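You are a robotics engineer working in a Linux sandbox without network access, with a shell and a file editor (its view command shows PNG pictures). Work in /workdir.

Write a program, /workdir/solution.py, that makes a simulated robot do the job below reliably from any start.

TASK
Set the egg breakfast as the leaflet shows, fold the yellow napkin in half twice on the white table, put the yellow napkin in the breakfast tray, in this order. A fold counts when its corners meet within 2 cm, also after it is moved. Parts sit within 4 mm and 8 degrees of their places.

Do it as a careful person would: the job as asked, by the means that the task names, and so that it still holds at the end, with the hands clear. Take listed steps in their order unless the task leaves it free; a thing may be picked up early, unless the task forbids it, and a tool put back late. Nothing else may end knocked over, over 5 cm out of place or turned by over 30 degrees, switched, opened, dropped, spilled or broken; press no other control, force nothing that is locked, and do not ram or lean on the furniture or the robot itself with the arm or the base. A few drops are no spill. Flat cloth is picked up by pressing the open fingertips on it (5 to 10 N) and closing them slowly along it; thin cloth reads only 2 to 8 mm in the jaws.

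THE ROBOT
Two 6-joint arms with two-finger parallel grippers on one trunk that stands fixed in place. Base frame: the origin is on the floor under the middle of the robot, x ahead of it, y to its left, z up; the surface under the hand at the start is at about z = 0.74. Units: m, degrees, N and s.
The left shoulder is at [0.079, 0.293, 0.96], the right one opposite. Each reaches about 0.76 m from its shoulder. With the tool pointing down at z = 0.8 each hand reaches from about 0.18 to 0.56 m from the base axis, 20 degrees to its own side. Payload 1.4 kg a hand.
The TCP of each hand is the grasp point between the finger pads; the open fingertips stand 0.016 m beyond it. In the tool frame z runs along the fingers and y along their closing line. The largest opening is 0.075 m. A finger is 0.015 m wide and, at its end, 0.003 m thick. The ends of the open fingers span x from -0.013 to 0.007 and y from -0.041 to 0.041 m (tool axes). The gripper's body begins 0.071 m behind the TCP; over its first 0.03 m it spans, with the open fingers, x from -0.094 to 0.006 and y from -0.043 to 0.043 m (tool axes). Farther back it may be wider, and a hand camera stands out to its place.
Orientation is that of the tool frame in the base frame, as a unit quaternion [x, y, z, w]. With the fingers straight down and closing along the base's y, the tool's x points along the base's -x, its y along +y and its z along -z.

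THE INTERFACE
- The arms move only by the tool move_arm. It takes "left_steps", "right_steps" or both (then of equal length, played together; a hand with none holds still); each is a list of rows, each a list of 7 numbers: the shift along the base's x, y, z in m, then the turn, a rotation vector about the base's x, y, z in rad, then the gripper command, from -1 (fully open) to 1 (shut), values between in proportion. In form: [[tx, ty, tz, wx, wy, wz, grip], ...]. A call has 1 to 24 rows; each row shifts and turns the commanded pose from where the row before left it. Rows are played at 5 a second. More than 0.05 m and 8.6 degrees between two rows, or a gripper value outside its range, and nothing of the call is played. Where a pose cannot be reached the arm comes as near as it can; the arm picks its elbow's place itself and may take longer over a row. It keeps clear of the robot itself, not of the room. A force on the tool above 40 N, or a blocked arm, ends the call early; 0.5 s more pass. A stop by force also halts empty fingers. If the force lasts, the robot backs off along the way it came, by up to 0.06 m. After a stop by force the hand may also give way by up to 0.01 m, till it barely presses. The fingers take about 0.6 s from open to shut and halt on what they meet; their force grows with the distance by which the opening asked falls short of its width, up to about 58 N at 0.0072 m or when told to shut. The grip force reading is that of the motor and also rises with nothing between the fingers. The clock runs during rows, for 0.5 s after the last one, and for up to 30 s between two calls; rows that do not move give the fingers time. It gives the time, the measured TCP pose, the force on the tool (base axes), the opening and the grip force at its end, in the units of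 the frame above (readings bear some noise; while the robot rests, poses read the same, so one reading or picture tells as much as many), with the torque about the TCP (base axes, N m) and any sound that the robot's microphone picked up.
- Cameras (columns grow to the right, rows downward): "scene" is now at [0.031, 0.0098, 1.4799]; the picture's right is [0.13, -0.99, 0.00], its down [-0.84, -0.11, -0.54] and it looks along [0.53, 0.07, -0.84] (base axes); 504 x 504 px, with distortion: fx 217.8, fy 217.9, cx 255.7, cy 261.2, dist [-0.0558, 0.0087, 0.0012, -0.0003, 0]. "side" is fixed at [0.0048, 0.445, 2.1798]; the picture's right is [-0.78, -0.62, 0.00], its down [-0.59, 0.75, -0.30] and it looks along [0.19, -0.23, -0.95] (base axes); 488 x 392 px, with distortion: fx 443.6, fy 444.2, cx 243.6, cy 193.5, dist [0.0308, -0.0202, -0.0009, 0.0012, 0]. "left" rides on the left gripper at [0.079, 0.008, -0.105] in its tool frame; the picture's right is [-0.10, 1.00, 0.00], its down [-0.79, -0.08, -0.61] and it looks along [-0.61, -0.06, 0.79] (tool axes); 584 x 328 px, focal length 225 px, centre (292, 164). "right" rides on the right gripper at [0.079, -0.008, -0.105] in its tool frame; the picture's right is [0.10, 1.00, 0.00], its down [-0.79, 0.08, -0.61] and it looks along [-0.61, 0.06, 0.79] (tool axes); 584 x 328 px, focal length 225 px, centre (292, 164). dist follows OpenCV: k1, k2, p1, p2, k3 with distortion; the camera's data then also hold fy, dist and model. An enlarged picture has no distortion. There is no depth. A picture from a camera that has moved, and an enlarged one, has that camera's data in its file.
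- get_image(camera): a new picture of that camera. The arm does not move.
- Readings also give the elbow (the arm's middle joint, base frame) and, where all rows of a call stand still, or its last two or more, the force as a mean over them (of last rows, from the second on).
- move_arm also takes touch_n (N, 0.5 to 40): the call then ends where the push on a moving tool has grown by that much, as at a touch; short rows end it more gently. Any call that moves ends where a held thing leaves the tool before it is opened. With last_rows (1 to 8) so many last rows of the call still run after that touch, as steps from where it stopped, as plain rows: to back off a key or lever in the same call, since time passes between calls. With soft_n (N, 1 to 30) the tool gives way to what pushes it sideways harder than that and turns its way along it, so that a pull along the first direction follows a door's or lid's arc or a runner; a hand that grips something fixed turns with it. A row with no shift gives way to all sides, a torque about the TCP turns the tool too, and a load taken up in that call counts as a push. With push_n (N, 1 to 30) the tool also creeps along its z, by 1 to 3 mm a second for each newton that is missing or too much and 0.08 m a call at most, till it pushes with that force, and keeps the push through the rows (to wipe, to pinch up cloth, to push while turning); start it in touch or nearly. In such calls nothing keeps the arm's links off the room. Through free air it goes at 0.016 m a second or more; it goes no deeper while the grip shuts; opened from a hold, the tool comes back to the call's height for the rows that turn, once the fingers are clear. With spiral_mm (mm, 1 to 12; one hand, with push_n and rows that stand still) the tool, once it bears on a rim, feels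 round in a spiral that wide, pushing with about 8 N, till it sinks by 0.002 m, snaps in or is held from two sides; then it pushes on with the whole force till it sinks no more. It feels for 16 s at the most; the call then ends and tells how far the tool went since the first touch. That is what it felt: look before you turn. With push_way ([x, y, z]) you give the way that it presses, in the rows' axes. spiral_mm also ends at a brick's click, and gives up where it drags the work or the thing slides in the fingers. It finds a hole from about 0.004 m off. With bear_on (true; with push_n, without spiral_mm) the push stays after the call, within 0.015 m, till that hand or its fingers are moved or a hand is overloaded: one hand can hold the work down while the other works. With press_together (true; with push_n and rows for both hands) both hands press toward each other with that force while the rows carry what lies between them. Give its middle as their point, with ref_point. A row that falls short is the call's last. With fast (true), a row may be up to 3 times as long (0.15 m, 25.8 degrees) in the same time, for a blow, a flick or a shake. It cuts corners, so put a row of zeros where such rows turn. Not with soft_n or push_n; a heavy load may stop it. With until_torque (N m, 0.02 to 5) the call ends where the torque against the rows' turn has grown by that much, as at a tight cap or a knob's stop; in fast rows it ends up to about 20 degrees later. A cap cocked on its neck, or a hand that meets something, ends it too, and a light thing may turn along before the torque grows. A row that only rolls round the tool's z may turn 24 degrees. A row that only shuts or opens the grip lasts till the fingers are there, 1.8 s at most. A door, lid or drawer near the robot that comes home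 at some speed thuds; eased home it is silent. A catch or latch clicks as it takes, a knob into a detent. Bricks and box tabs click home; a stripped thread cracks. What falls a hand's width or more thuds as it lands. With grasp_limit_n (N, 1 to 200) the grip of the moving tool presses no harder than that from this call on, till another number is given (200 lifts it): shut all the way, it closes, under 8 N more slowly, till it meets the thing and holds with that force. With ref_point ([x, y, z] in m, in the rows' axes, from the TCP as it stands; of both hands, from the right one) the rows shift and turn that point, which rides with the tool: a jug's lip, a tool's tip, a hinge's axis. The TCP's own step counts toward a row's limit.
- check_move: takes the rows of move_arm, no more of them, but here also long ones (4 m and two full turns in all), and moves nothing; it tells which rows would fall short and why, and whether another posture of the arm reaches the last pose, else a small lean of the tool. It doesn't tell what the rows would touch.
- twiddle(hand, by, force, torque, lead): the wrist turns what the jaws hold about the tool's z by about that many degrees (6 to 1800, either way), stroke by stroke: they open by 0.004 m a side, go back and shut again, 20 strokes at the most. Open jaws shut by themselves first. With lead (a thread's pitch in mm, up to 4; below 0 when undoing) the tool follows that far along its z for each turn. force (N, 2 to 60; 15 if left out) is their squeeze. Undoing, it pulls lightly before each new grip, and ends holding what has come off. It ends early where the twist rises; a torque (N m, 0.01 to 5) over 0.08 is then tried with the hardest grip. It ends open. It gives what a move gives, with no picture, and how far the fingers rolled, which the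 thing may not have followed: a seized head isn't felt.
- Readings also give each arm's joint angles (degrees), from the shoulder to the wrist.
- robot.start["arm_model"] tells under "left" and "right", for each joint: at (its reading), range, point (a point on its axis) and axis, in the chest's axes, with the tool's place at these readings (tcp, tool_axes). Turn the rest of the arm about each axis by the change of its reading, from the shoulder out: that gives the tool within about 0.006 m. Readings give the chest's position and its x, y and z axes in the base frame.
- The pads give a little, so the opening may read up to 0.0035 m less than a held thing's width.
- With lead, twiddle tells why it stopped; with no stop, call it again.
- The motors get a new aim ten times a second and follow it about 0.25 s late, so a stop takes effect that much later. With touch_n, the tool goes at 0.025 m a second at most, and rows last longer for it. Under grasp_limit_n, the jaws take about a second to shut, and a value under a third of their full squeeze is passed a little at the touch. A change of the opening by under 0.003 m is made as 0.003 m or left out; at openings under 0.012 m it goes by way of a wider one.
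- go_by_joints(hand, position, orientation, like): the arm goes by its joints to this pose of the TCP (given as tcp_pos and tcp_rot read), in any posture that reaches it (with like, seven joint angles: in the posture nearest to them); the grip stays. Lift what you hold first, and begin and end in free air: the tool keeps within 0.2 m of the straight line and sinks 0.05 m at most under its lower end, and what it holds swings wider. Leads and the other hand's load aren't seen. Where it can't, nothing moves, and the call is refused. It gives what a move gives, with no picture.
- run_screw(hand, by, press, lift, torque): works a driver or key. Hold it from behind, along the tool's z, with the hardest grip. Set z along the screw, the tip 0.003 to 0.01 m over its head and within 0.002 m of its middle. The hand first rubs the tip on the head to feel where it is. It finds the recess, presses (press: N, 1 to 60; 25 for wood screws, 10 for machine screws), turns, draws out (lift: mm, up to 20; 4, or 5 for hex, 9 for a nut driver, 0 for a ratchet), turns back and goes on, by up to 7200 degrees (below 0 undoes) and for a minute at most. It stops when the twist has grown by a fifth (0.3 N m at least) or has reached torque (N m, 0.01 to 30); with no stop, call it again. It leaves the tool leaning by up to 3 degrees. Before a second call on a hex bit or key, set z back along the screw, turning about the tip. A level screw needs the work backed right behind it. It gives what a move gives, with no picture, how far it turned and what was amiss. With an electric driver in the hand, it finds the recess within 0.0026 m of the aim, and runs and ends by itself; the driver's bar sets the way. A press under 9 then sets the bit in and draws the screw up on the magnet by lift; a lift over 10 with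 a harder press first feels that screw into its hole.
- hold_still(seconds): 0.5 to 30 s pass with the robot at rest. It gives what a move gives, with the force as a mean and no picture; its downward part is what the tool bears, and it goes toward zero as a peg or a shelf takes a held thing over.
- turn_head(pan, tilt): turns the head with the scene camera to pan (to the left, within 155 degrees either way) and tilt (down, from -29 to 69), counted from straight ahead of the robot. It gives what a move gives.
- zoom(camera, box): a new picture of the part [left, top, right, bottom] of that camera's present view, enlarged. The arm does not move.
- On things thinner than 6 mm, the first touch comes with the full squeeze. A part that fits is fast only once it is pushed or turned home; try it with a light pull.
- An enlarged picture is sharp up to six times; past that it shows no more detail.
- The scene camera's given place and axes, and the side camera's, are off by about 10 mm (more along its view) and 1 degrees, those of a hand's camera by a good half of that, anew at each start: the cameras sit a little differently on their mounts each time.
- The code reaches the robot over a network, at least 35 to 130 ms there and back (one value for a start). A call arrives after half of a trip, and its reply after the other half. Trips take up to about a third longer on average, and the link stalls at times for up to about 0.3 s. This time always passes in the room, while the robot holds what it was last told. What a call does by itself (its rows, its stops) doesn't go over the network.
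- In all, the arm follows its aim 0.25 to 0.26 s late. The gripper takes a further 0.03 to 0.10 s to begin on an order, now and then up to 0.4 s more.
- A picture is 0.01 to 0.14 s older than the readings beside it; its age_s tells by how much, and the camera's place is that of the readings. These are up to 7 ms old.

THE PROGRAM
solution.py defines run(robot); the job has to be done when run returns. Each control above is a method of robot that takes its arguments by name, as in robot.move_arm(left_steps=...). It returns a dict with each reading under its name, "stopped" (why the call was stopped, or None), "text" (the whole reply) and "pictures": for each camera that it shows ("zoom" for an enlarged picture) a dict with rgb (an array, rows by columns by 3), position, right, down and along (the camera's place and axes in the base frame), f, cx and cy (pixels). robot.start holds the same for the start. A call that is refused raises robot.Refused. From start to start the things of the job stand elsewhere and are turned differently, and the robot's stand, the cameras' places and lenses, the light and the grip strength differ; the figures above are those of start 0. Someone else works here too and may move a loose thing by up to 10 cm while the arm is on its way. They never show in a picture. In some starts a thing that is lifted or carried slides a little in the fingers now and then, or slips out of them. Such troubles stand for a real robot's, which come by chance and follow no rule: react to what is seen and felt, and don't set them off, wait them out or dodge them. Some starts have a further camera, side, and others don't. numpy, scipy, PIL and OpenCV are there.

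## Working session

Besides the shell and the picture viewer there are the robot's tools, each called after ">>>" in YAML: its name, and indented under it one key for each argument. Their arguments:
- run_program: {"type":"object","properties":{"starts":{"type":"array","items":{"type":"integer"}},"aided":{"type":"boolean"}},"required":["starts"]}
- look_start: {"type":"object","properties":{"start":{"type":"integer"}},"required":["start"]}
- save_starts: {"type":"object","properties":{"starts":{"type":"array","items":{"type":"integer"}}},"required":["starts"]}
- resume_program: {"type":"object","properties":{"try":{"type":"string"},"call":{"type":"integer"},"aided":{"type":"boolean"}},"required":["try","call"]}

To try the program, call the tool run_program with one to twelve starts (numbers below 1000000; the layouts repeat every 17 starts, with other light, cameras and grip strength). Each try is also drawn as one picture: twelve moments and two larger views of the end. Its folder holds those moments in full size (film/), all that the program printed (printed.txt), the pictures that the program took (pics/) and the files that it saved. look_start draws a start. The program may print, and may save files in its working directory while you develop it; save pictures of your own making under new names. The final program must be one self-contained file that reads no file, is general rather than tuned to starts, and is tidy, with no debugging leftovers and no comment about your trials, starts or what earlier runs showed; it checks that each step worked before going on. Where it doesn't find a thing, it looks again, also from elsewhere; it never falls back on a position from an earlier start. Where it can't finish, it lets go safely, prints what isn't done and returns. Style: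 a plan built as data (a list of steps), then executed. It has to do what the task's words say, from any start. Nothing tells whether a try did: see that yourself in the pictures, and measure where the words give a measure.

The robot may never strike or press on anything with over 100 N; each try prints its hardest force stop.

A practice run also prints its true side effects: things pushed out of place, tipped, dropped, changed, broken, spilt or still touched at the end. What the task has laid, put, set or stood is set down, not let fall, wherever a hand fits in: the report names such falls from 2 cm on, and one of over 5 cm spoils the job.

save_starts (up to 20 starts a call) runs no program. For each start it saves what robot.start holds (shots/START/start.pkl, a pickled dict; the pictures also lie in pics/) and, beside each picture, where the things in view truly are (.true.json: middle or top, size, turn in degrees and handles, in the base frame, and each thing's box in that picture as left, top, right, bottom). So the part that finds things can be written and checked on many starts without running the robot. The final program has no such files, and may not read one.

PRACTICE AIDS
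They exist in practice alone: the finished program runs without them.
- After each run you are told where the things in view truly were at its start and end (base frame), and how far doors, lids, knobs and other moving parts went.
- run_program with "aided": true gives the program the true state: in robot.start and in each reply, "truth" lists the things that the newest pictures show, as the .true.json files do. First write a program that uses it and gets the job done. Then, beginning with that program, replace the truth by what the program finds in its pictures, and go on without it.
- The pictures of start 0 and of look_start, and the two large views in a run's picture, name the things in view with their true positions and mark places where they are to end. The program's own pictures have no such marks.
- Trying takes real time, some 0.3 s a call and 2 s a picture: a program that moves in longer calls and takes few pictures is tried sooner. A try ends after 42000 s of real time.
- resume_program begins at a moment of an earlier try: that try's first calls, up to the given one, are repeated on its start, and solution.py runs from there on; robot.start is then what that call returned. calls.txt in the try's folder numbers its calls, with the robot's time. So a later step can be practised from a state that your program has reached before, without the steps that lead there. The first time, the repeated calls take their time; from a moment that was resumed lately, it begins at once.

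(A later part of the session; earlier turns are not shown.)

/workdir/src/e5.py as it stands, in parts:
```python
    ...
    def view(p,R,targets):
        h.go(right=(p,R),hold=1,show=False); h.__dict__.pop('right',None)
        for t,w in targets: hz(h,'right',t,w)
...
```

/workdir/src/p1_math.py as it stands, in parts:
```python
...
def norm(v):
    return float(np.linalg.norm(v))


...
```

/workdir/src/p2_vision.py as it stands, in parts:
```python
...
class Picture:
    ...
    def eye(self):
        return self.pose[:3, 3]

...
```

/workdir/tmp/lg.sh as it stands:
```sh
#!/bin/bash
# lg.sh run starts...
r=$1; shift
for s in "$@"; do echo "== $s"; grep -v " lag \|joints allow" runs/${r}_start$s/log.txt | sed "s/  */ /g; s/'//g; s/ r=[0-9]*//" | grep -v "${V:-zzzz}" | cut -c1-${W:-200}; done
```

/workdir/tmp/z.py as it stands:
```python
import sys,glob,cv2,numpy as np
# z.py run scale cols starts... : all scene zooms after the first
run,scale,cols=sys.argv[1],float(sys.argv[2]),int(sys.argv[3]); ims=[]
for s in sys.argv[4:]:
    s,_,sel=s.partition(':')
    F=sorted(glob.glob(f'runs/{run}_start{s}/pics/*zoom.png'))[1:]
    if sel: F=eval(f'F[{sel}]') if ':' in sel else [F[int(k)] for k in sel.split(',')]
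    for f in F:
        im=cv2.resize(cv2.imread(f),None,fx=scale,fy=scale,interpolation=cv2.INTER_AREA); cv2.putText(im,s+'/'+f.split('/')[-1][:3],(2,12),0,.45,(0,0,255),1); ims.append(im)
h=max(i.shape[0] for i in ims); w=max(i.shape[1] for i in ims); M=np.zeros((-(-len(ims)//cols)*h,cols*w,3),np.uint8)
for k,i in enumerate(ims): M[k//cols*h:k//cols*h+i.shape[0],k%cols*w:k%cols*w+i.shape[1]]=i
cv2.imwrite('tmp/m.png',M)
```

View /workdir/tmp/m.png

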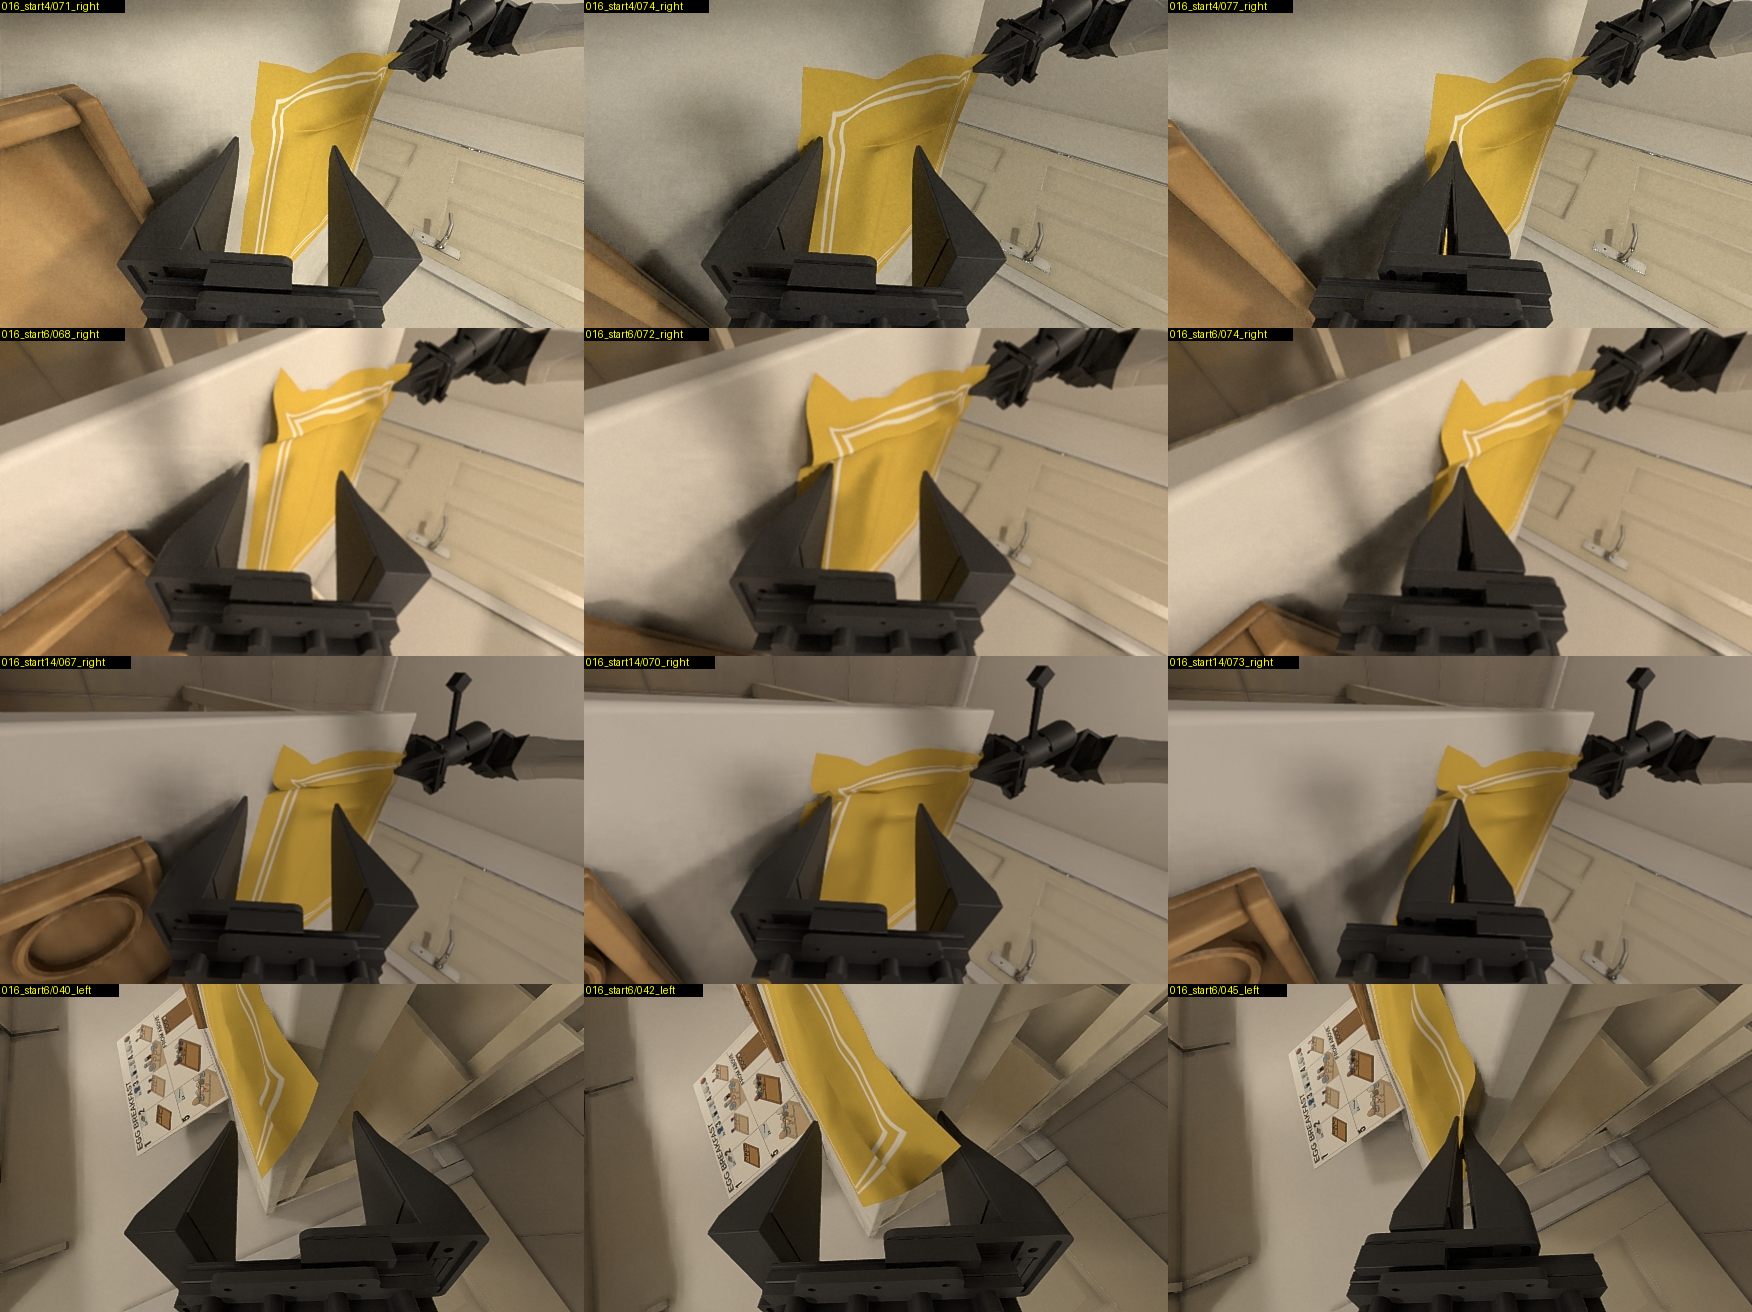

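```bash
mkdir -p /workdir/lab && cd /workdir/lab && cat > cl.py <<'E'
"""Own small cloth model, for comparing fold paths offline."""
import mujoco, numpy as np, cv2, time
from scipy.spatial.transform import Rotation as Ro
class Cloth:
    def __init__(s,n=15,young=6e4,mu=.5,muc=.7,dt=.004,size=(.36,.353),mass=.03,edge=.012,left=None,it=25,extra=''):
        s.n=n; sp=[size[0]/(n-1),size[1]/(n-1)]; s.size=size
        table='<geom name="t" type="plane" size="1 1 .1" contype="2" conaffinity="2" friction="%f" priority="1" solref=".01 1"/>'%mu if left is None else f'<geom name="t" type="box" pos="0 {left-1} -.02" size="1 1 .02" contype="2" conaffinity="2" friction="{mu}" priority="1" solref=".01 1"/>'
        P=[(i*sp[0],j*sp[1],.0015) for i in range(n) for j in range(n)]
        tri=[]
        for i in range(n-1):
            for j in range(n-1):
                a,b,c,d=i*n+j,(i+1)*n+j,(i+1)*n+j+1,i*n+j+1
                tri+=[(a,b,c),(a,c,d)]
        s.tri=np.array(tri); m=mass/n/n
        bodies=''.join(f'<body name="v{k}" pos="{p[0]} {p[1]} {p[2]}"><inertial pos="0 0 0" mass="{m}" diaginertia="1e-9 1e-9 1e-9"/>'+''.join(f'<joint type="slide" axis="{a}" damping="{m*6}"/>' for a in('1 0 0','0 1 0','0 0 1'))+'<geom size=".0015" contype="2" conaffinity="0"/></body>' for k,p in enumerate(P))
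        NH=8; s.NH=NH
        hands=''.join(f'<body name="h{k}" mocap="true" pos="0 0 1"/>' for k in range(NH))
        eq=''.join(f'<connect name="e{k}" body1="h{k}" body2="v0" anchor="0 0 0" active="false" solref=".008 1"/>' for k in range(NH))
        xml=f'''<mujoco><option timestep="{dt}" solver="CG" iterations="{it}" tolerance="1e-9" jacobian="sparse" ls_iterations="8"><flag island="disable"/></option><size memory="200M"/><worldbody>{table}{extra}{bodies}{hands}</worldbody>
<deformable><flex name="c" dim="2" radius=".0015" body="{' '.join(f'v{k}' for k in range(n*n))}" vertex="{' '.join(['0 0 0']*n*n)}" element="{' '.join(map(str,s.tri.ravel()))}"><contact contype="1" conaffinity="1" selfcollide="auto" internal="false" friction="{muc}" solref=".008 1"/><elasticity young="{young}" poisson="0" thickness="1e-3" elastic2d="bend"/></flex></deformable>
<equality><flex flex="c" solref="{edge} 1" solimp=".95 .99 .001"/>{eq}</equality></mujoco>'''
        s.m=mujoco.MjModel.from_xml_string(xml); s.d=mujoco.MjData(s.m); s.P0=np.array(P); s.held={}; s.film=[]; s.dt=dt; s.left=left
        s.K=[(n-1)*n,n*n-1,n-1,0]   # far right, far left, near left, near right
        mujoco.mj_forward(s.m,s.d)
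    @property
    def x(s): return s.P0+s.d.qpos.reshape(-1,3)
    def set(s,x): s.d.qpos[:]=(x-s.P0).ravel(); s.d.qvel[:]=0; mujoco.mj_forward(s.m,s.d)
    def grab(s,name,T,r=.02,most=4,spread=0):
        x=s.x; d=np.linalg.norm((x-T[:3,3]),axis=1); V=[v for v in np.argsort(d)[:most] if d[v]<r]
        s.take(name,T,V)
    def take(s,name,T,V):
        used=[k for h in s.held.values() for k,_ in h[1]]; free=[k for k in range(s.NH) if k not in used]; L=[]
        for k,v in zip(free,V):
            e=s.m.equality(f'e{k}').id; s.m.eq_obj2id[e]=s.m.body(f'v{v}').id; s.m.eq_data[e,:6]=0; s.d.eq_active[e]=1; s.d.mocap_pos[k]=s.x[v]; L.append((k,T[:3,:3].T@(s.x[v]-T[:3,3])))
        s.held[name]=[T,L]
    def drop(s,name):
        for k,_ in s.held.pop(name)[1]: s.d.eq_active[s.m.equality(f'e{k}').id]=0
    def wait(s,t): mujoco.mj_step(s.m,s.d,int(t/s.dt))
    def move(s,goals,speed=.15):
        A={h:s.held[h][0] for h in goals}; W={h:Ro.from_matrix(goals[h][:3,:3]@A[h][:3,:3].T).as_rotvec() for h in goals}
        N=max(1,int(max(max(np.linalg.norm(goals[h][:3,3]-A[h][:3,3]),.07*np.linalg.norm(W[h])) for h in goals)/speed/s.dt/2))
        for i in range(1,N+1):
            for h in goals:
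                R=Ro.from_rotvec(W[h]*i/N).as_matrix()@A[h][:3,:3]; p=A[h][:3,3]+(goals[h][:3,3]-A[h][:3,3])*i/N
                for k,o in s.held[h][1]: s.d.mocap_pos[k]=p+R@o
            mujoco.mj_step(s.m,s.d,2)
        for h in goals: s.held[h][0]=goals[h]
    def corners(s): return s.x[s.K]
    def shot(s,label='',size=220,centre=(.18,.18),span=.62):
        x=s.x-[*centre,0]; el=np.radians(62); view=np.array([[0,-1,0],[-np.sin(el),0,-np.cos(el)],[np.cos(el),0,-np.sin(el)]]); q=x@view.T; uv=q[:,:2]*size/span+size/2
        im=np.full((size,size,3),225,np.uint8); pix=lambda p:((np.array(p)-[*centre,0])@view.T)[...,:2]*size/span+size/2
        cv2.polylines(im,[pix(s.P0[s.K]).astype(np.int32)],True,(190,190,190),1)
        sh=pix(s.x*[1,1,0])
        for t in s.tri: cv2.fillConvexPoly(im,sh[t].astype(np.int32),(170,170,170))
        N=np.cross(x[s.tri[:,1]]-x[s.tri[:,0]],x[s.tri[:,2]]-x[s.tri[:,0]]); N/=np.linalg.norm(N,axis=1)[:,None]+1e-12
        for k in np.argsort(x[s.tri].mean(1)[:,2]):
            up=N[k]@view[2]<0; l=.45+.55*abs(N[k]@[-.3,.4,.866]); col=np.array((30,200,240) if up else (60,130,240))*l
            cv2.fillConvexPoly(im,(uv[s.tri[k]]*16).astype(np.int32),col.tolist(),cv2.LINE_AA,4)
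        for k,v in enumerate(s.K): cv2.putText(im,str(k),tuple(uv[v].astype(int)),0,.4,(160,0,0),1)
        cv2.putText(im,label,(2,11),0,.38,(0,0,200),1); s.film.append(im)
def P(p,w=(0,0,0)):
    T=np.eye(4); T[:3,3]=p; T[:3,:3]=w if np.ndim(w)==2 else Ro.from_rotvec(w).as_matrix(); return T
def sheet(films,out='../tmp/m.png'):
    n=max(map(len,films)); cv2.imwrite(out,np.vstack([np.hstack(f+[f[0]*0]*(n-len(f))) for f in films]))
mm=lambda v:np.round(np.array(v)*1000).astype(int).tolist()
E
cat > t1.py <<'E'
from cl import *
for young in (3e4,1e5,3e5,1e6):
    c=Cloth(young=young,left=.353-.04,dt=.002 if young>2e5 else .004); t=time.time(); c.wait(1); print(young,mm(c.x[[14,7*15+14,7*15+13]]),time.time()-t,c.d.ncon)
E
python3 t1.py
```

```text
30000.0 [[0, 316, -47], [180, 316, -47], [180, 314, -21]] 0.3296327590942383 210
100000.0 [[0, 315, -47], [180, 316, -47], [180, 314, -21]] 0.32703232765197754 210
300000.0 [[0, 315, -47], [180, 317, -46], [180, 314, -21]] 0.6434690952301025 210
1000000.0 [[0, 321, -45], [180, 327, -43], [180, 317, -19]] 0.6584863662719727 182
```

```bash
cd /workdir/lab && cat > t1.py <<'E'
from cl import *
for young,dt in ((3e6,.004),(3e6,.002),(1e7,.002),(1e7,.001),(3e7,.001)):
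    c=Cloth(young=young,left=.353-.045,dt=dt); t=time.time(); c.wait(1); print(young,dt,mm(c.x[[14,7*15+14,7*15+13,7*15+12]]),time.time()-t,c.d.ncon)
E
python3 t1.py; cd ..; python3 - <<'E'
import cv2,glob
ims=[cv2.imread(f) for f in ['runs/016_start6/pics/042_left.png','runs/016_start6/pics/068_right.png']]
a=cv2.resize(ims[0][0:260,150:420],None,fx=3,fy=3,interpolation=cv2.INTER_CUBIC); b=cv2.resize(ims[1][0:260,200:470],None,fx=3,fy=3,interpolation=cv2.INTER_CUBIC)
import numpy as np; cv2.imwrite('tmp/m.png',np.hstack([a,b]))
E
ls runs/014_start6/pics | grep -c . ; ls runs/010_* runs/011_* -d
```

```text
3000000.0 0.004 [[0, 338, -34], [180, 344, -27], [180, 324, -11], [180, 302, 1]] 0.36857104301452637 167
3000000.0 0.002 [[0, 338, -34], [180, 344, -27], [180, 324, -11], [180, 302, 1]] 0.716113805770874 167
10000000.0 0.002 [[0, 350, -15], [180, 352, -10], [180, 327, -4], [180, 303, 1]] 0.7086105346679688 164
10000000.0 0.001 [[0, 350, -15], [180, 352, -10], [180, 327, -4], [180, 303, 1]] 1.3996992111206055 164
30000000.0 0.001 [[0, 353, -4], [180, 353, -3], [180, 328, 0], [180, 303, 1]] 1.389674186706543 166
24
runs/010_start0
runs/010_start12
runs/010_start13
runs/010_start15
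runs/010_start5
runs/010_start6
runs/011_start12
runs/011_start15
runs/011_start6
```

```bash
cd /workdir && W=170 tmp/lg.sh 014 6 10 13 14 | grep -i "fold\|laid\|==\|0\.7" | head -50; python3 tmp/z.py 014 .6 6 6:-6: 13:-6:
```

```text
== 6
== 10
[44 t=95] fold 1 [[512, -50, 1], [492, 309, 3], [515, 309, 0], [531, -49, 0]] 03:[-19, -1, 1] 12:[-23, 0, 3]
[74 t=152] fold 2 [[564, 67, 3], [571, 88, 4], [589, 89, 0], [509, 110, 0]] 03:[55, -43, 3] 12:[-18, -1, 4] 01:[-7, -21, -1] 32:[-80, 21, 0]
== 13
== 14
```

View /workdir/tmp/m.png

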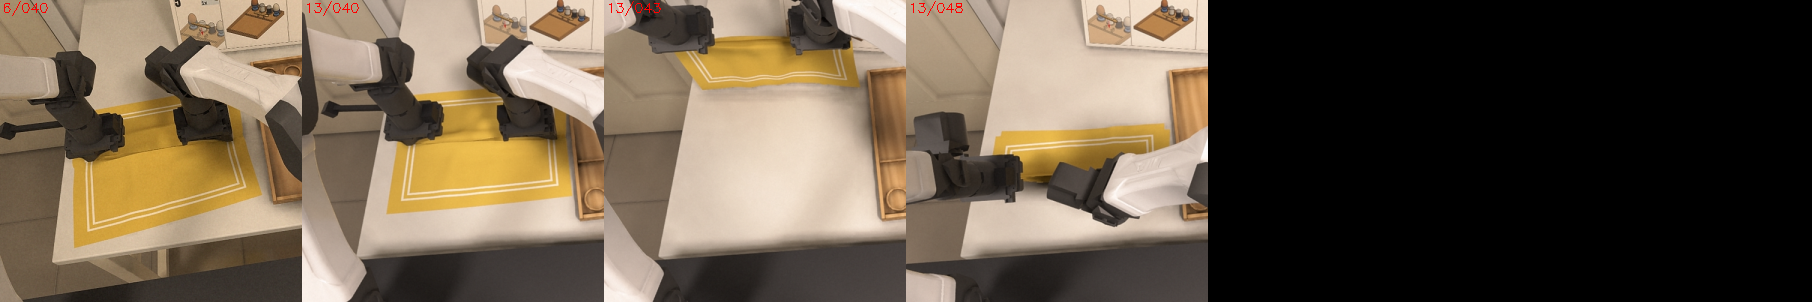

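```bash
cd /workdir && python3 tmp/z.py 014 .9 4 10; grep -h "0\.7[0-9]" runs/010_*/log.txt runs/011_*/log.txt runs/009_*/log.txt| cut -c1-140 | tail -14
```

```text
[20 t=32 r=193] lifted [[607, 105, 740], [564, 461, 740], [211, 412, 740], [249, 62, 740]] 0.746 1.0
[24 t=36 r=220] released [[607, 105, 740], [564, 461, 740], [211, 412, 740], [249, 62, 740]] 0.746 1.0
[33 t=53 r=455] lifted [[607, 118, 740], [571, 442, 740], [218, 402, 740], [255, 61, 740]] 0.772 0.97
[37 t=57 r=488] released [[607, 118, 740], [571, 442, 740], [218, 402, 740], [255, 61, 740]] 0.772 0.97
[45 t=67 r=620] lifted [[632, 117, 740], [617, 423, 740], [262, 424, 740], [285, 75, 740]] 0.764 0.93
[49 t=71 r=666] released [[632, 116, 740], [616, 426, 740], [260, 424, 740], [287, 75, 740]] 0.764 0.93
[51 t=75 r=682] end [[632, 116, 740], [616, 426, 740], [260, 424, 740], [287, 75, 740]] 0.764 0.93
[20 t=36 r=314] lifted [[592, 33, 740], [603, 392, 740], [265, 351, 790], [233, 61, 740]] 0.796 0.95
[24 t=40 r=403] released [[593, 33, 740], [604, 392, 740], [260, 356, 741], [233, 60, 740]] 0.763 0.96
[34 t=60 r=664] lifted [[575, 64, 740], [610, 354, 740], [268, 342, 742], [259, 44, 740]] 0.785 0.81
[38 t=65 r=723] released [[573, 50, 740], [603, 369, 740], [260, 349, 742], [250, 44, 740]] 0.762 0.86
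[48 t=79 r=794] lifted [[574, 50, 740], [603, 369, 740], [260, 349, 742], [250, 44, 740]] 0.762 0.86
[52 t=84 r=814] released [[574, 50, 740], [603, 369, 740], [260, 349, 742], [250, 44, 740]] 0.762 0.86
[54 t=88 r=827] end [[574, 50, 740], [603, 369, 740], [260, 349, 742], [250, 44, 740]] 0.762 0.86
```

View /workdir/tmp/m.png

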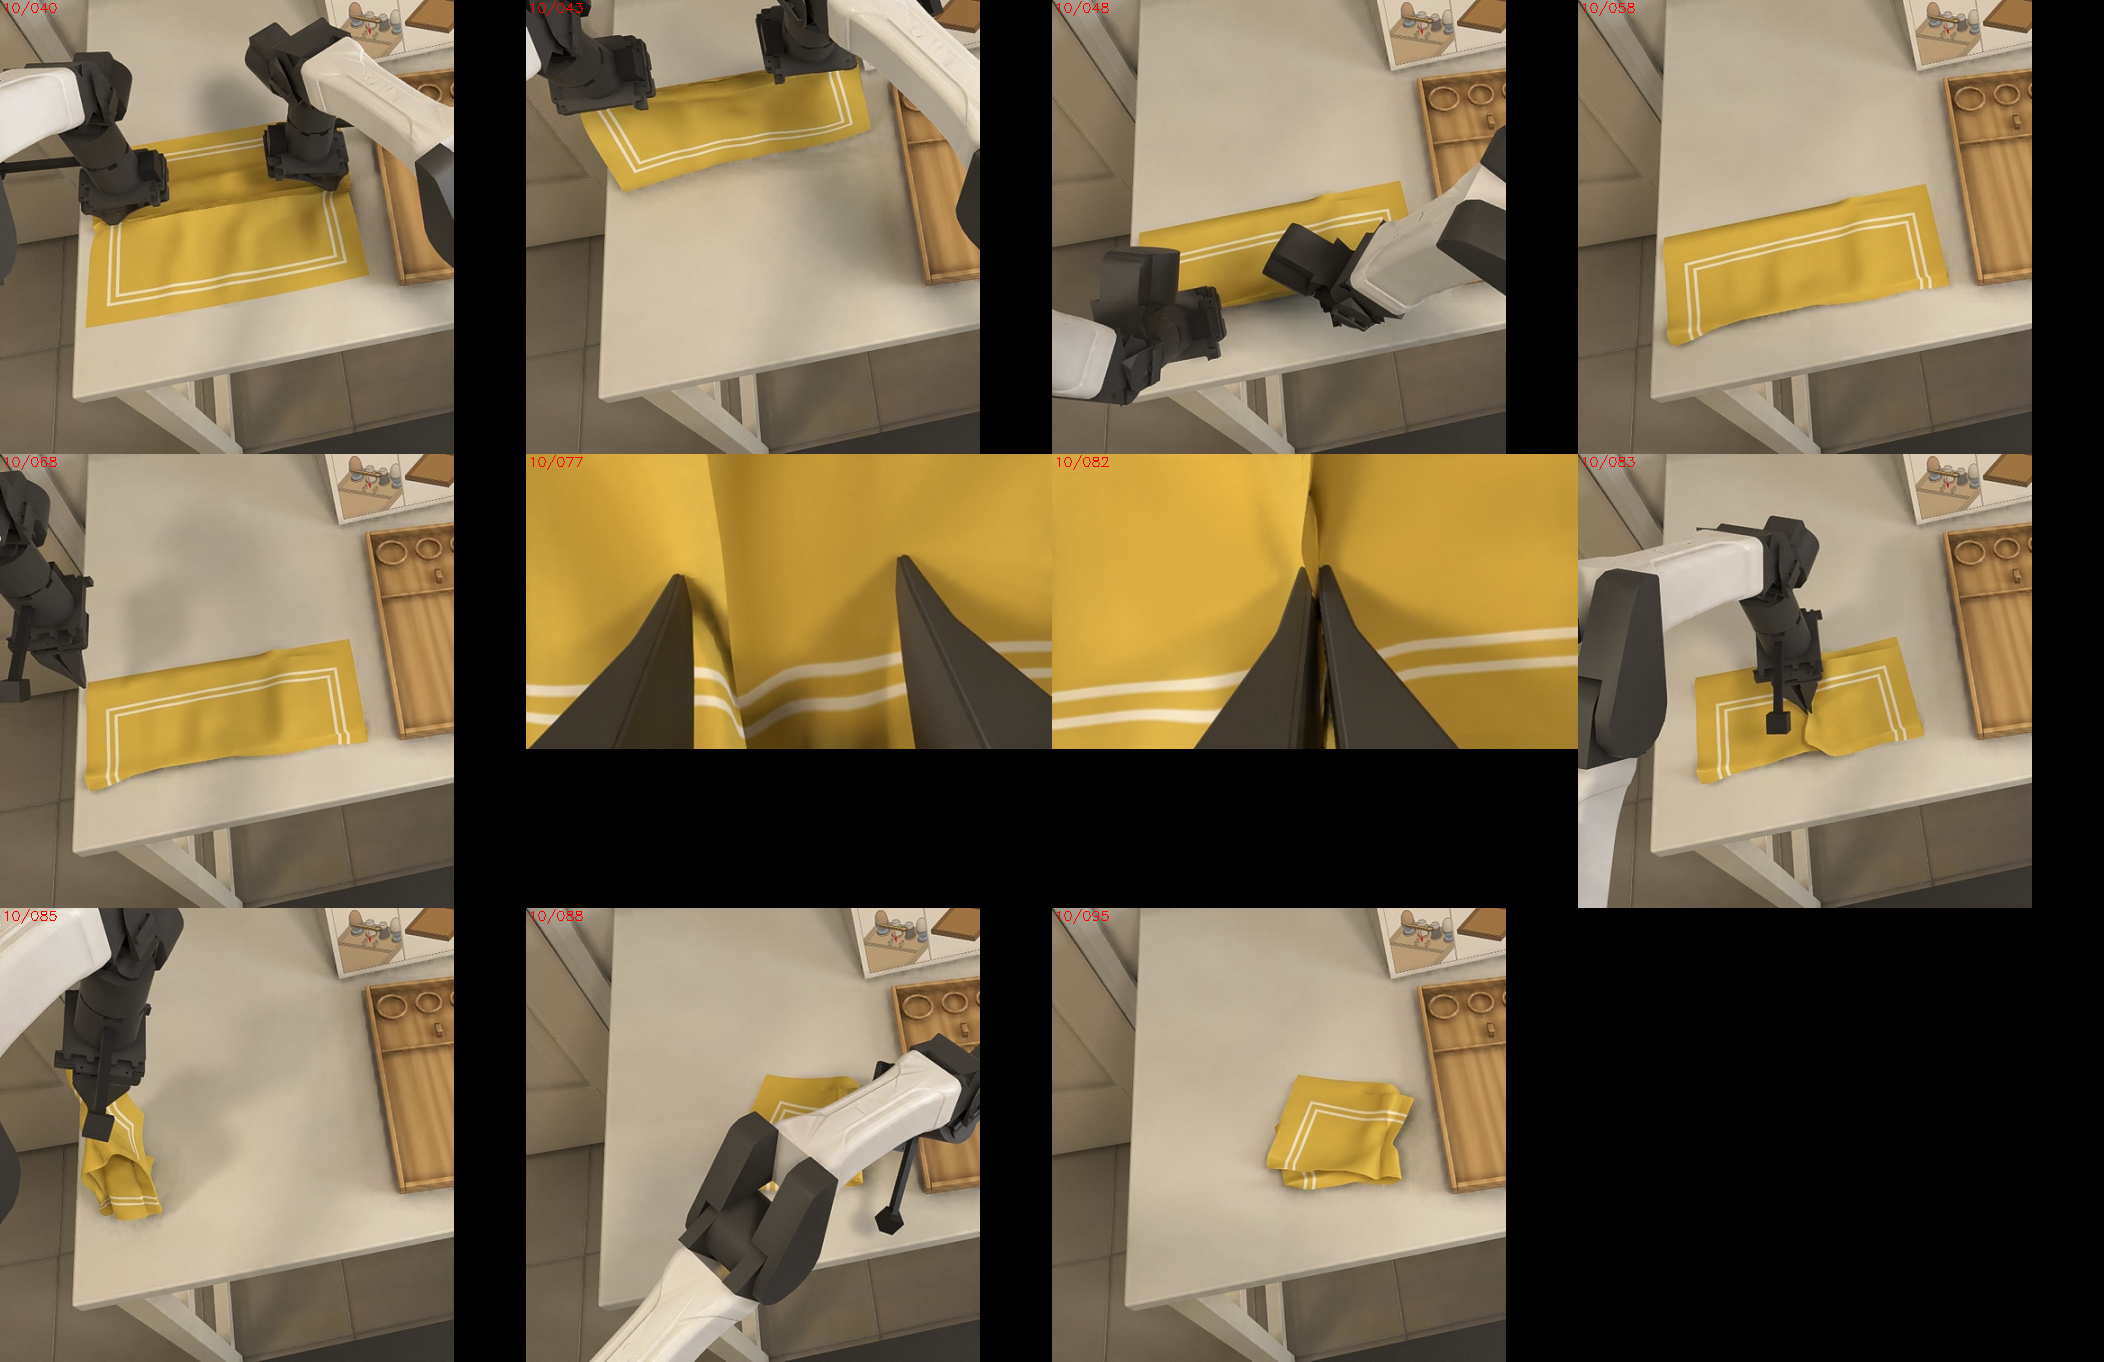

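```bash
cd /workdir/lab && cat > t2.py <<'E'
from cl import *
import sys
from multiprocessing import Pool
def trial(a):
    beta,k,young,pin=a
    c=Cloth(young=young); c.wait(.2); n=c.n
    G=np.array([.013,.34,.0015]); T=P(G); c.take('L',T,[n-1,n-2,2*n-1,2*n-2]); M=np.array([.013,.1765,.0015]); r=G[1]-M[1]; b=np.radians(beta)
    if pin: c.take('R',P([0,0,0]),[n+2])
    t=time.time()
    for i,ph in enumerate(np.radians(np.arange(15,181,15))):
        rho=r*(1-k*np.sin(ph)); p=M+rho*np.array([np.sin(ph)*np.cos(b),np.cos(ph),np.sin(ph)*np.sin(b)]); p[2]=max(p[2],.025)
        d=(p-G)*[1,1,0]; ax=np.cross([0,0,1],d/np.linalg.norm(d)); c.move({'L':P(p,ax*min(ph*1.5,2.0))},.15)
        if i%2: c.shot(f'b{beta} k{k} y{young:.0e} {np.degrees(ph):.0f}')
    c.drop('L'); c.wait(.6); K=c.corners(); c.shot(f'{mm(K[2]-K[3])[:2]} {mm(K[1]-K[0])[:2]}'); print(a,mm(K),mm(c.x[:,2].max()),round(time.time()-t))
    return c.film
if __name__=='__main__':
    sheet(Pool(2).map(trial,[(b,k,y,0) for y in(3e6,8e6) for b,k in((15,0),(40,.1),(80,.4))]))
E
time python3 t2.py
```

```text
(15, 0, 3000000.0, 0) [[408, -95, 2], [371, 61, 7], [14, -12, 8], [47, -162, 1]] 25 1
(15, 0, 8000000.0, 0) [[360, 0, 1], [360, 353, 1], [0, 353, 1], [0, 0, 1]] 1 30WARNING: Nan, Inf or huge value in QACC at DOF 392. The simulation is unstable. Time = 0.7520.

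WARNING: Nan, Inf or huge value in QACC at DOF 89. The simulation is unstable. Time = 0.8120.

WARNING: Nan, Inf or huge value in QACC at DOF 371. The simulation is unstable. Time = 0.8160.


real	0m41.232s
user	1m11.606s
sys	0m0.180s
```

View /workdir/tmp/m.png

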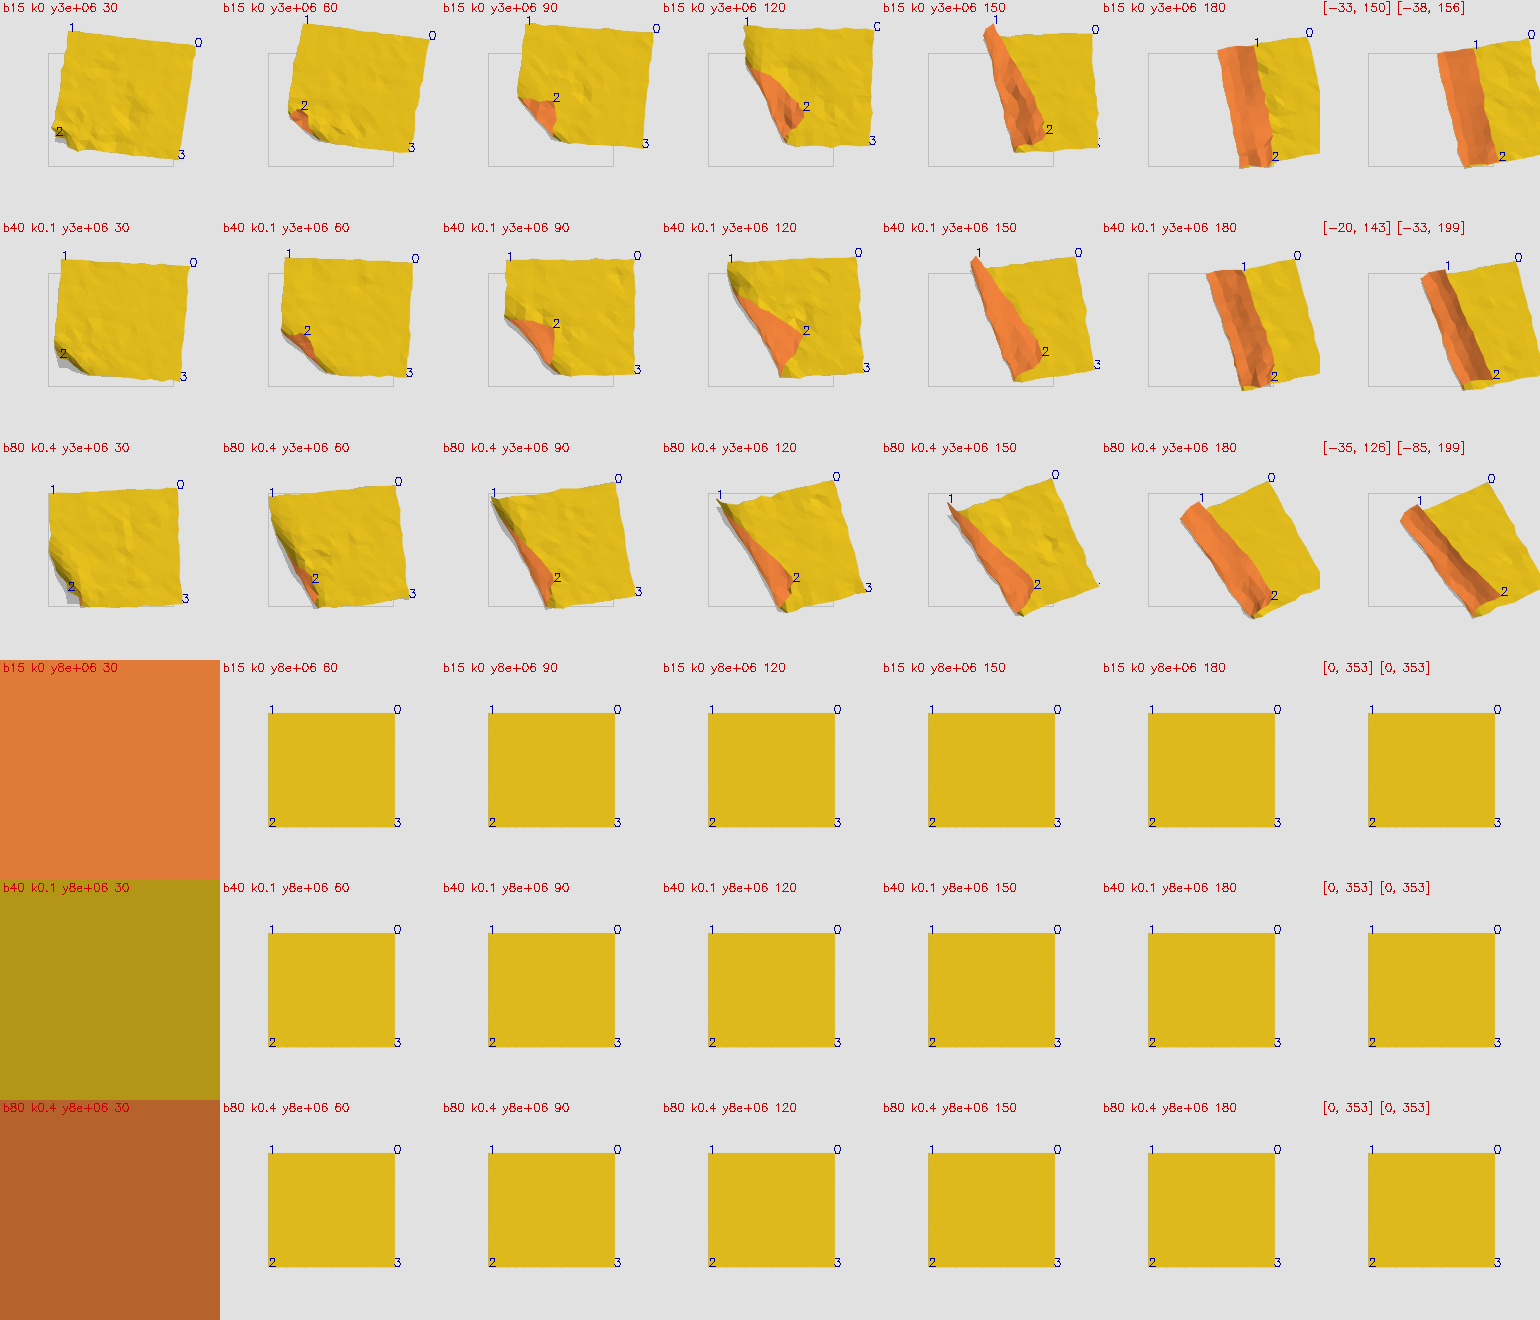

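```bash
cd /workdir/lab && sed -i 's/ls_iterations="8">/ls_iterations="8" cone="elliptic" impratio="3">/; s/dt=.004,/dt=.0015,/; s/edge=.012/edge=.006/' cl.py && sed -i 's/sheet(Pool.*/sheet(Pool(2).map(trial,[(b,k,y,p) for y,p in((1.5e6,1),(5e6,1),(3e6,0)) for b,k in((15,0),(50,.1))]))/' t2.py && time python3 -u t2.py
```

```text
(50, 0.1, 1500000.0, 1) [[359, -4, 1], [359, -4, 3], [-1, 0, 4], [-1, 0, 1]] 6 7
(15, 0, 1500000.0, 1) [[355, -24, 1], [356, -23, 4], [-3, 1, 3], [-4, 2, 1]] 6 8
(15, 0, 5000000.0, 1) [[341, -72, 1], [344, -72, 3], [-7, 5, 4], [-10, 6, 1]] 6 5
(50, 0.1, 5000000.0, 1) [[359, -7, 1], [361, -6, 3], [1, 0, 4], [-1, 0, 1]] 6 6
(15, 0, 3000000.0, 0) [[353, -33, 1], [352, -33, 4], [-8, -15, 4], [-6, -15, 1]] 6 7
(50, 0.1, 3000000.0, 0) [[361, -5, 1], [361, -5, 3], [0, -3, 4], [1, -3, 1]] 6 6
real	0m21.483s
user	0m40.118s
sys	0m0.110s
```

View /workdir/tmp/m.png

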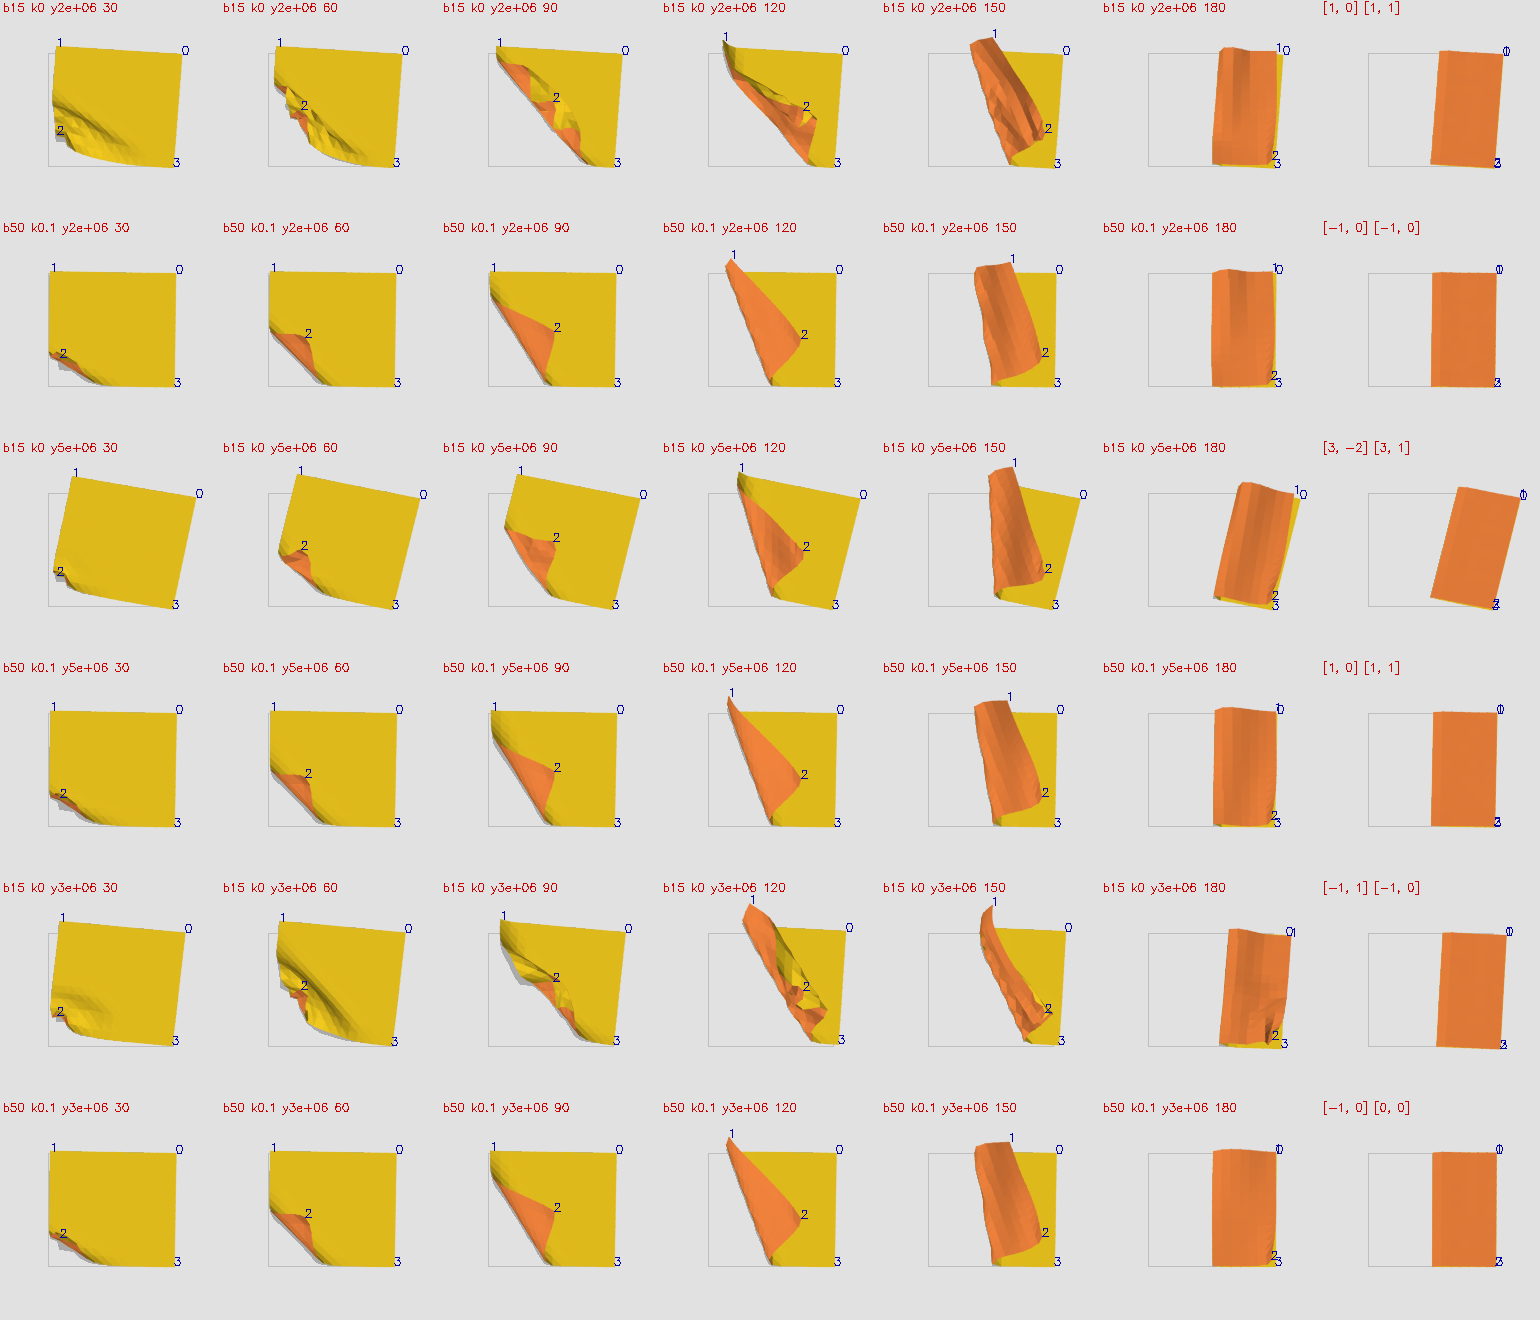

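```bash
cd /workdir/lab
cat > seq.py <<'E'
from cl import *
import sys
from multiprocessing import Pool
D=np.radians; Zv=np.array([0,0,1.])
def unit(v): return v/np.linalg.norm(v)
def tool(h,p):   # heading, pitch down (may pass 90): columns = across, closing (up), along
    z=np.array([np.cos(D(h))*np.cos(D(p)),np.sin(D(h))*np.cos(D(p)),-np.sin(D(p))]); x=np.array([-np.sin(D(h)),np.cos(D(h)),0]); return np.c_[x,np.cross(z,x),z]
def near(c,p,r):
    d=np.linalg.norm(c.x[:,:2]-p[:2],axis=1); return [v for v in np.argsort(d) if d[v]<r]
def cell(c,k):
    n=c.n; v=c.K[k]; i,j=divmod(v,n); di=-n if i else n; dj=-1 if j else 1; return [v,v+di,v+dj,v+di+dj]
def grip(c,ks,h):
    V=sum([cell(c,k) for k in ks],[]); G=c.x[V].mean(0); V=V if len(V)<=8 else [v for i,v in enumerate(V) if i%4 in(0,3)]
    c.take('L',P(G,tool(h,0)),V); return G
def flip(c,ks,to,beta,k=.1,h0=-60,h1=-75,p1=105,z1=.03,lead=1.3,tag='',speed=.12,over=0):
    K=c.corners(); A=K[ks].mean(0); B=K[to].mean(0); e=unit((A-B)*[1,1,0]); f=np.cross(e,Zv); yaw=np.degrees(np.arctan2(f[1],f[0]))
    G=grip(c,ks,h0); M=(A+B)/2+f*((G-A)@f); r=(G-M)@e; b=D(beta)
    c.move({'L':P(G+.012*Zv,tool(h0,27))})
    for i,ph in enumerate(D(np.arange(15,181,15))):
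        u=ph/np.pi; rho=r*(1-k*np.sin(ph))+over*u*u; p=M+rho*(np.sin(ph)*np.cos(b)*f+np.cos(ph)*e+np.sin(ph)*np.sin(b)*Zv); p[2]=max(p[2],z1)
        c.move({'L':P(p,tool(h0+(h1+yaw-h0)*u**2,27+(p1-27)*min(1,u*lead)))},speed)
        if i in(5,8,11): c.shot(tag if i==5 else '',170,centre=(.15,.18))
    c.wait(.3); c.drop('L'); c.wait(.8); K=c.corners(); off=[mm(K[a]-K[b])[:2] for a,b in ((2,3),(1,0),(2,1),(3,0)) if np.linalg.norm(K[a]-K[b])<.15]
    c.shot(str(off).replace(' ','')[1:-1][:28],170,centre=(.15,.18)); return off,mm(c.x[:,2].max())
def drag(c,ks,goal,inset=.04):
    K=c.corners(); A=K[ks].mean(0); C=c.x.mean(0); p=A+inset*unit((C-A)*[1,1,0]); V=[]
    for k in ks:
        o=c.P0[c.K[k]]; cand=np.where(np.linalg.norm(c.P0-o,axis=1)<.09)[0]; V.append(cand[np.argmin(np.linalg.norm(c.x[cand,:2]-p[:2],axis=1))])
    p=c.x[V].mean(0); c.take('F',P(p),V); c.move({'F':P([*goal,p[2]])},.15); c.drop('F'); c.wait(.2); c.shot('',170,centre=(.15,.18))
def trial(a):
    kw,o1,o2=a; t=time.time(); c=Cloth(**kw); c.wait(.2)
    r1=flip(c,[2],[3],tag=' '.join(f'{v:g}' for v in kw.values()),**o1); drag(c,[2,3],(.03,.33))
    r2=flip(c,[2,3],[0,1],tag=' '.join(f'{v:g}' for v in o2.values()),**o2); drag(c,[0,1,2,3],(.03,.33))
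    print(kw,o1,o2,r1,r2,mm(np.ptp(c.corners(),axis=0)),round(time.time()-t),flush=True); return c.film
if __name__=='__main__':
    sheet(Pool(2).map(trial,eval(sys.argv[1]),1))
E
time python3 seq.py "[(dict(n=n,young=y,mu=mu,muc=muc),dict(beta=50),dict(beta=b)) for n,y,mu,muc,b in ((15,3e6,.5,.7,50),(15,3e6,.5,.7,75),(16,3e6,.5,.7,50),(17,1e6,.5,.7,60),(13,3e6,.3,1,60),(15,6e6,.3,1,60),(18,2e6,.4,.8,60),(14,1e6,.8,.8,75))]"
```

```text
{'n': 15, 'young': 3000000.0, 'mu': 0.5, 'muc': 0.7} {'beta': 50} {'beta': 50} ([[-1, 1], [-1, 0]], 6) ([[2, -3], [2, -2], [3, -1], [3, 0]], 9) [3, 4, 7] 98
{'n': 15, 'young': 3000000.0, 'mu': 0.5, 'muc': 0.7} {'beta': 50} {'beta': 75} ([[-1, 1], [-1, 0]], 6) ([[1, -2], [2, -1], [-2, -1], [-2, 0]], 10) [3, 3, 7] 107
{'n': 16, 'young': 3000000.0, 'mu': 0.5, 'muc': 0.7} {'beta': 50} {'beta': 50} ([[0, -2], [0, -3]], 32) ([[25, 5], [24, 7], [-13, 21], [-14, 23]], 13) [26, 32, 3] 82
{'n': 13, 'young': 3000000.0, 'mu': 0.3, 'muc': 1} {'beta': 50} {'beta': 60} ([[13, 48], [4, 94]], 31) ([[51, 33], [47, 38], [-13, -2], [-17, 3]], 25) [40, 52, 3] 30
{'n': 15, 'young': 6000000.0, 'mu': 0.3, 'muc': 1} {'beta': 50} {'beta': 60} ([[22, 29], [15, 81]], 46) ([], 1) [489, 491, 0] 16
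{'n': 17, 'young': 1000000.0, 'mu': 0.5, 'muc': 0.7} {'beta': 50} {'beta': 60} ([[-2, 1], [-2, 1]], 6) ([[2, -3], [3, -3], [-3, 0], [-2, 0]], 10) [3, 3, 6] 147
{'n': 14, 'young': 1000000.0, 'mu': 0.8, 'muc': 0.8} {'beta': 50} {'beta': 75} ([[-3, 0], [-3, -7]], 28) ([[9, -4], [21, -28], [-28, 24], [-15, 1]], 123) [23, 67, 8] 23
{'n': 18, 'young': 2000000.0, 'mu': 0.4, 'muc': 0.8} {'beta': 50} {'beta': 60} ([[4, 19], [3, 23]], 7) ([[21, 4], [21, 5], [0, -9], [0, -8]], 25) [23, 22, 3] 101
real	5m28.862s
user	9m53.649s
sys	0m0.295s
```

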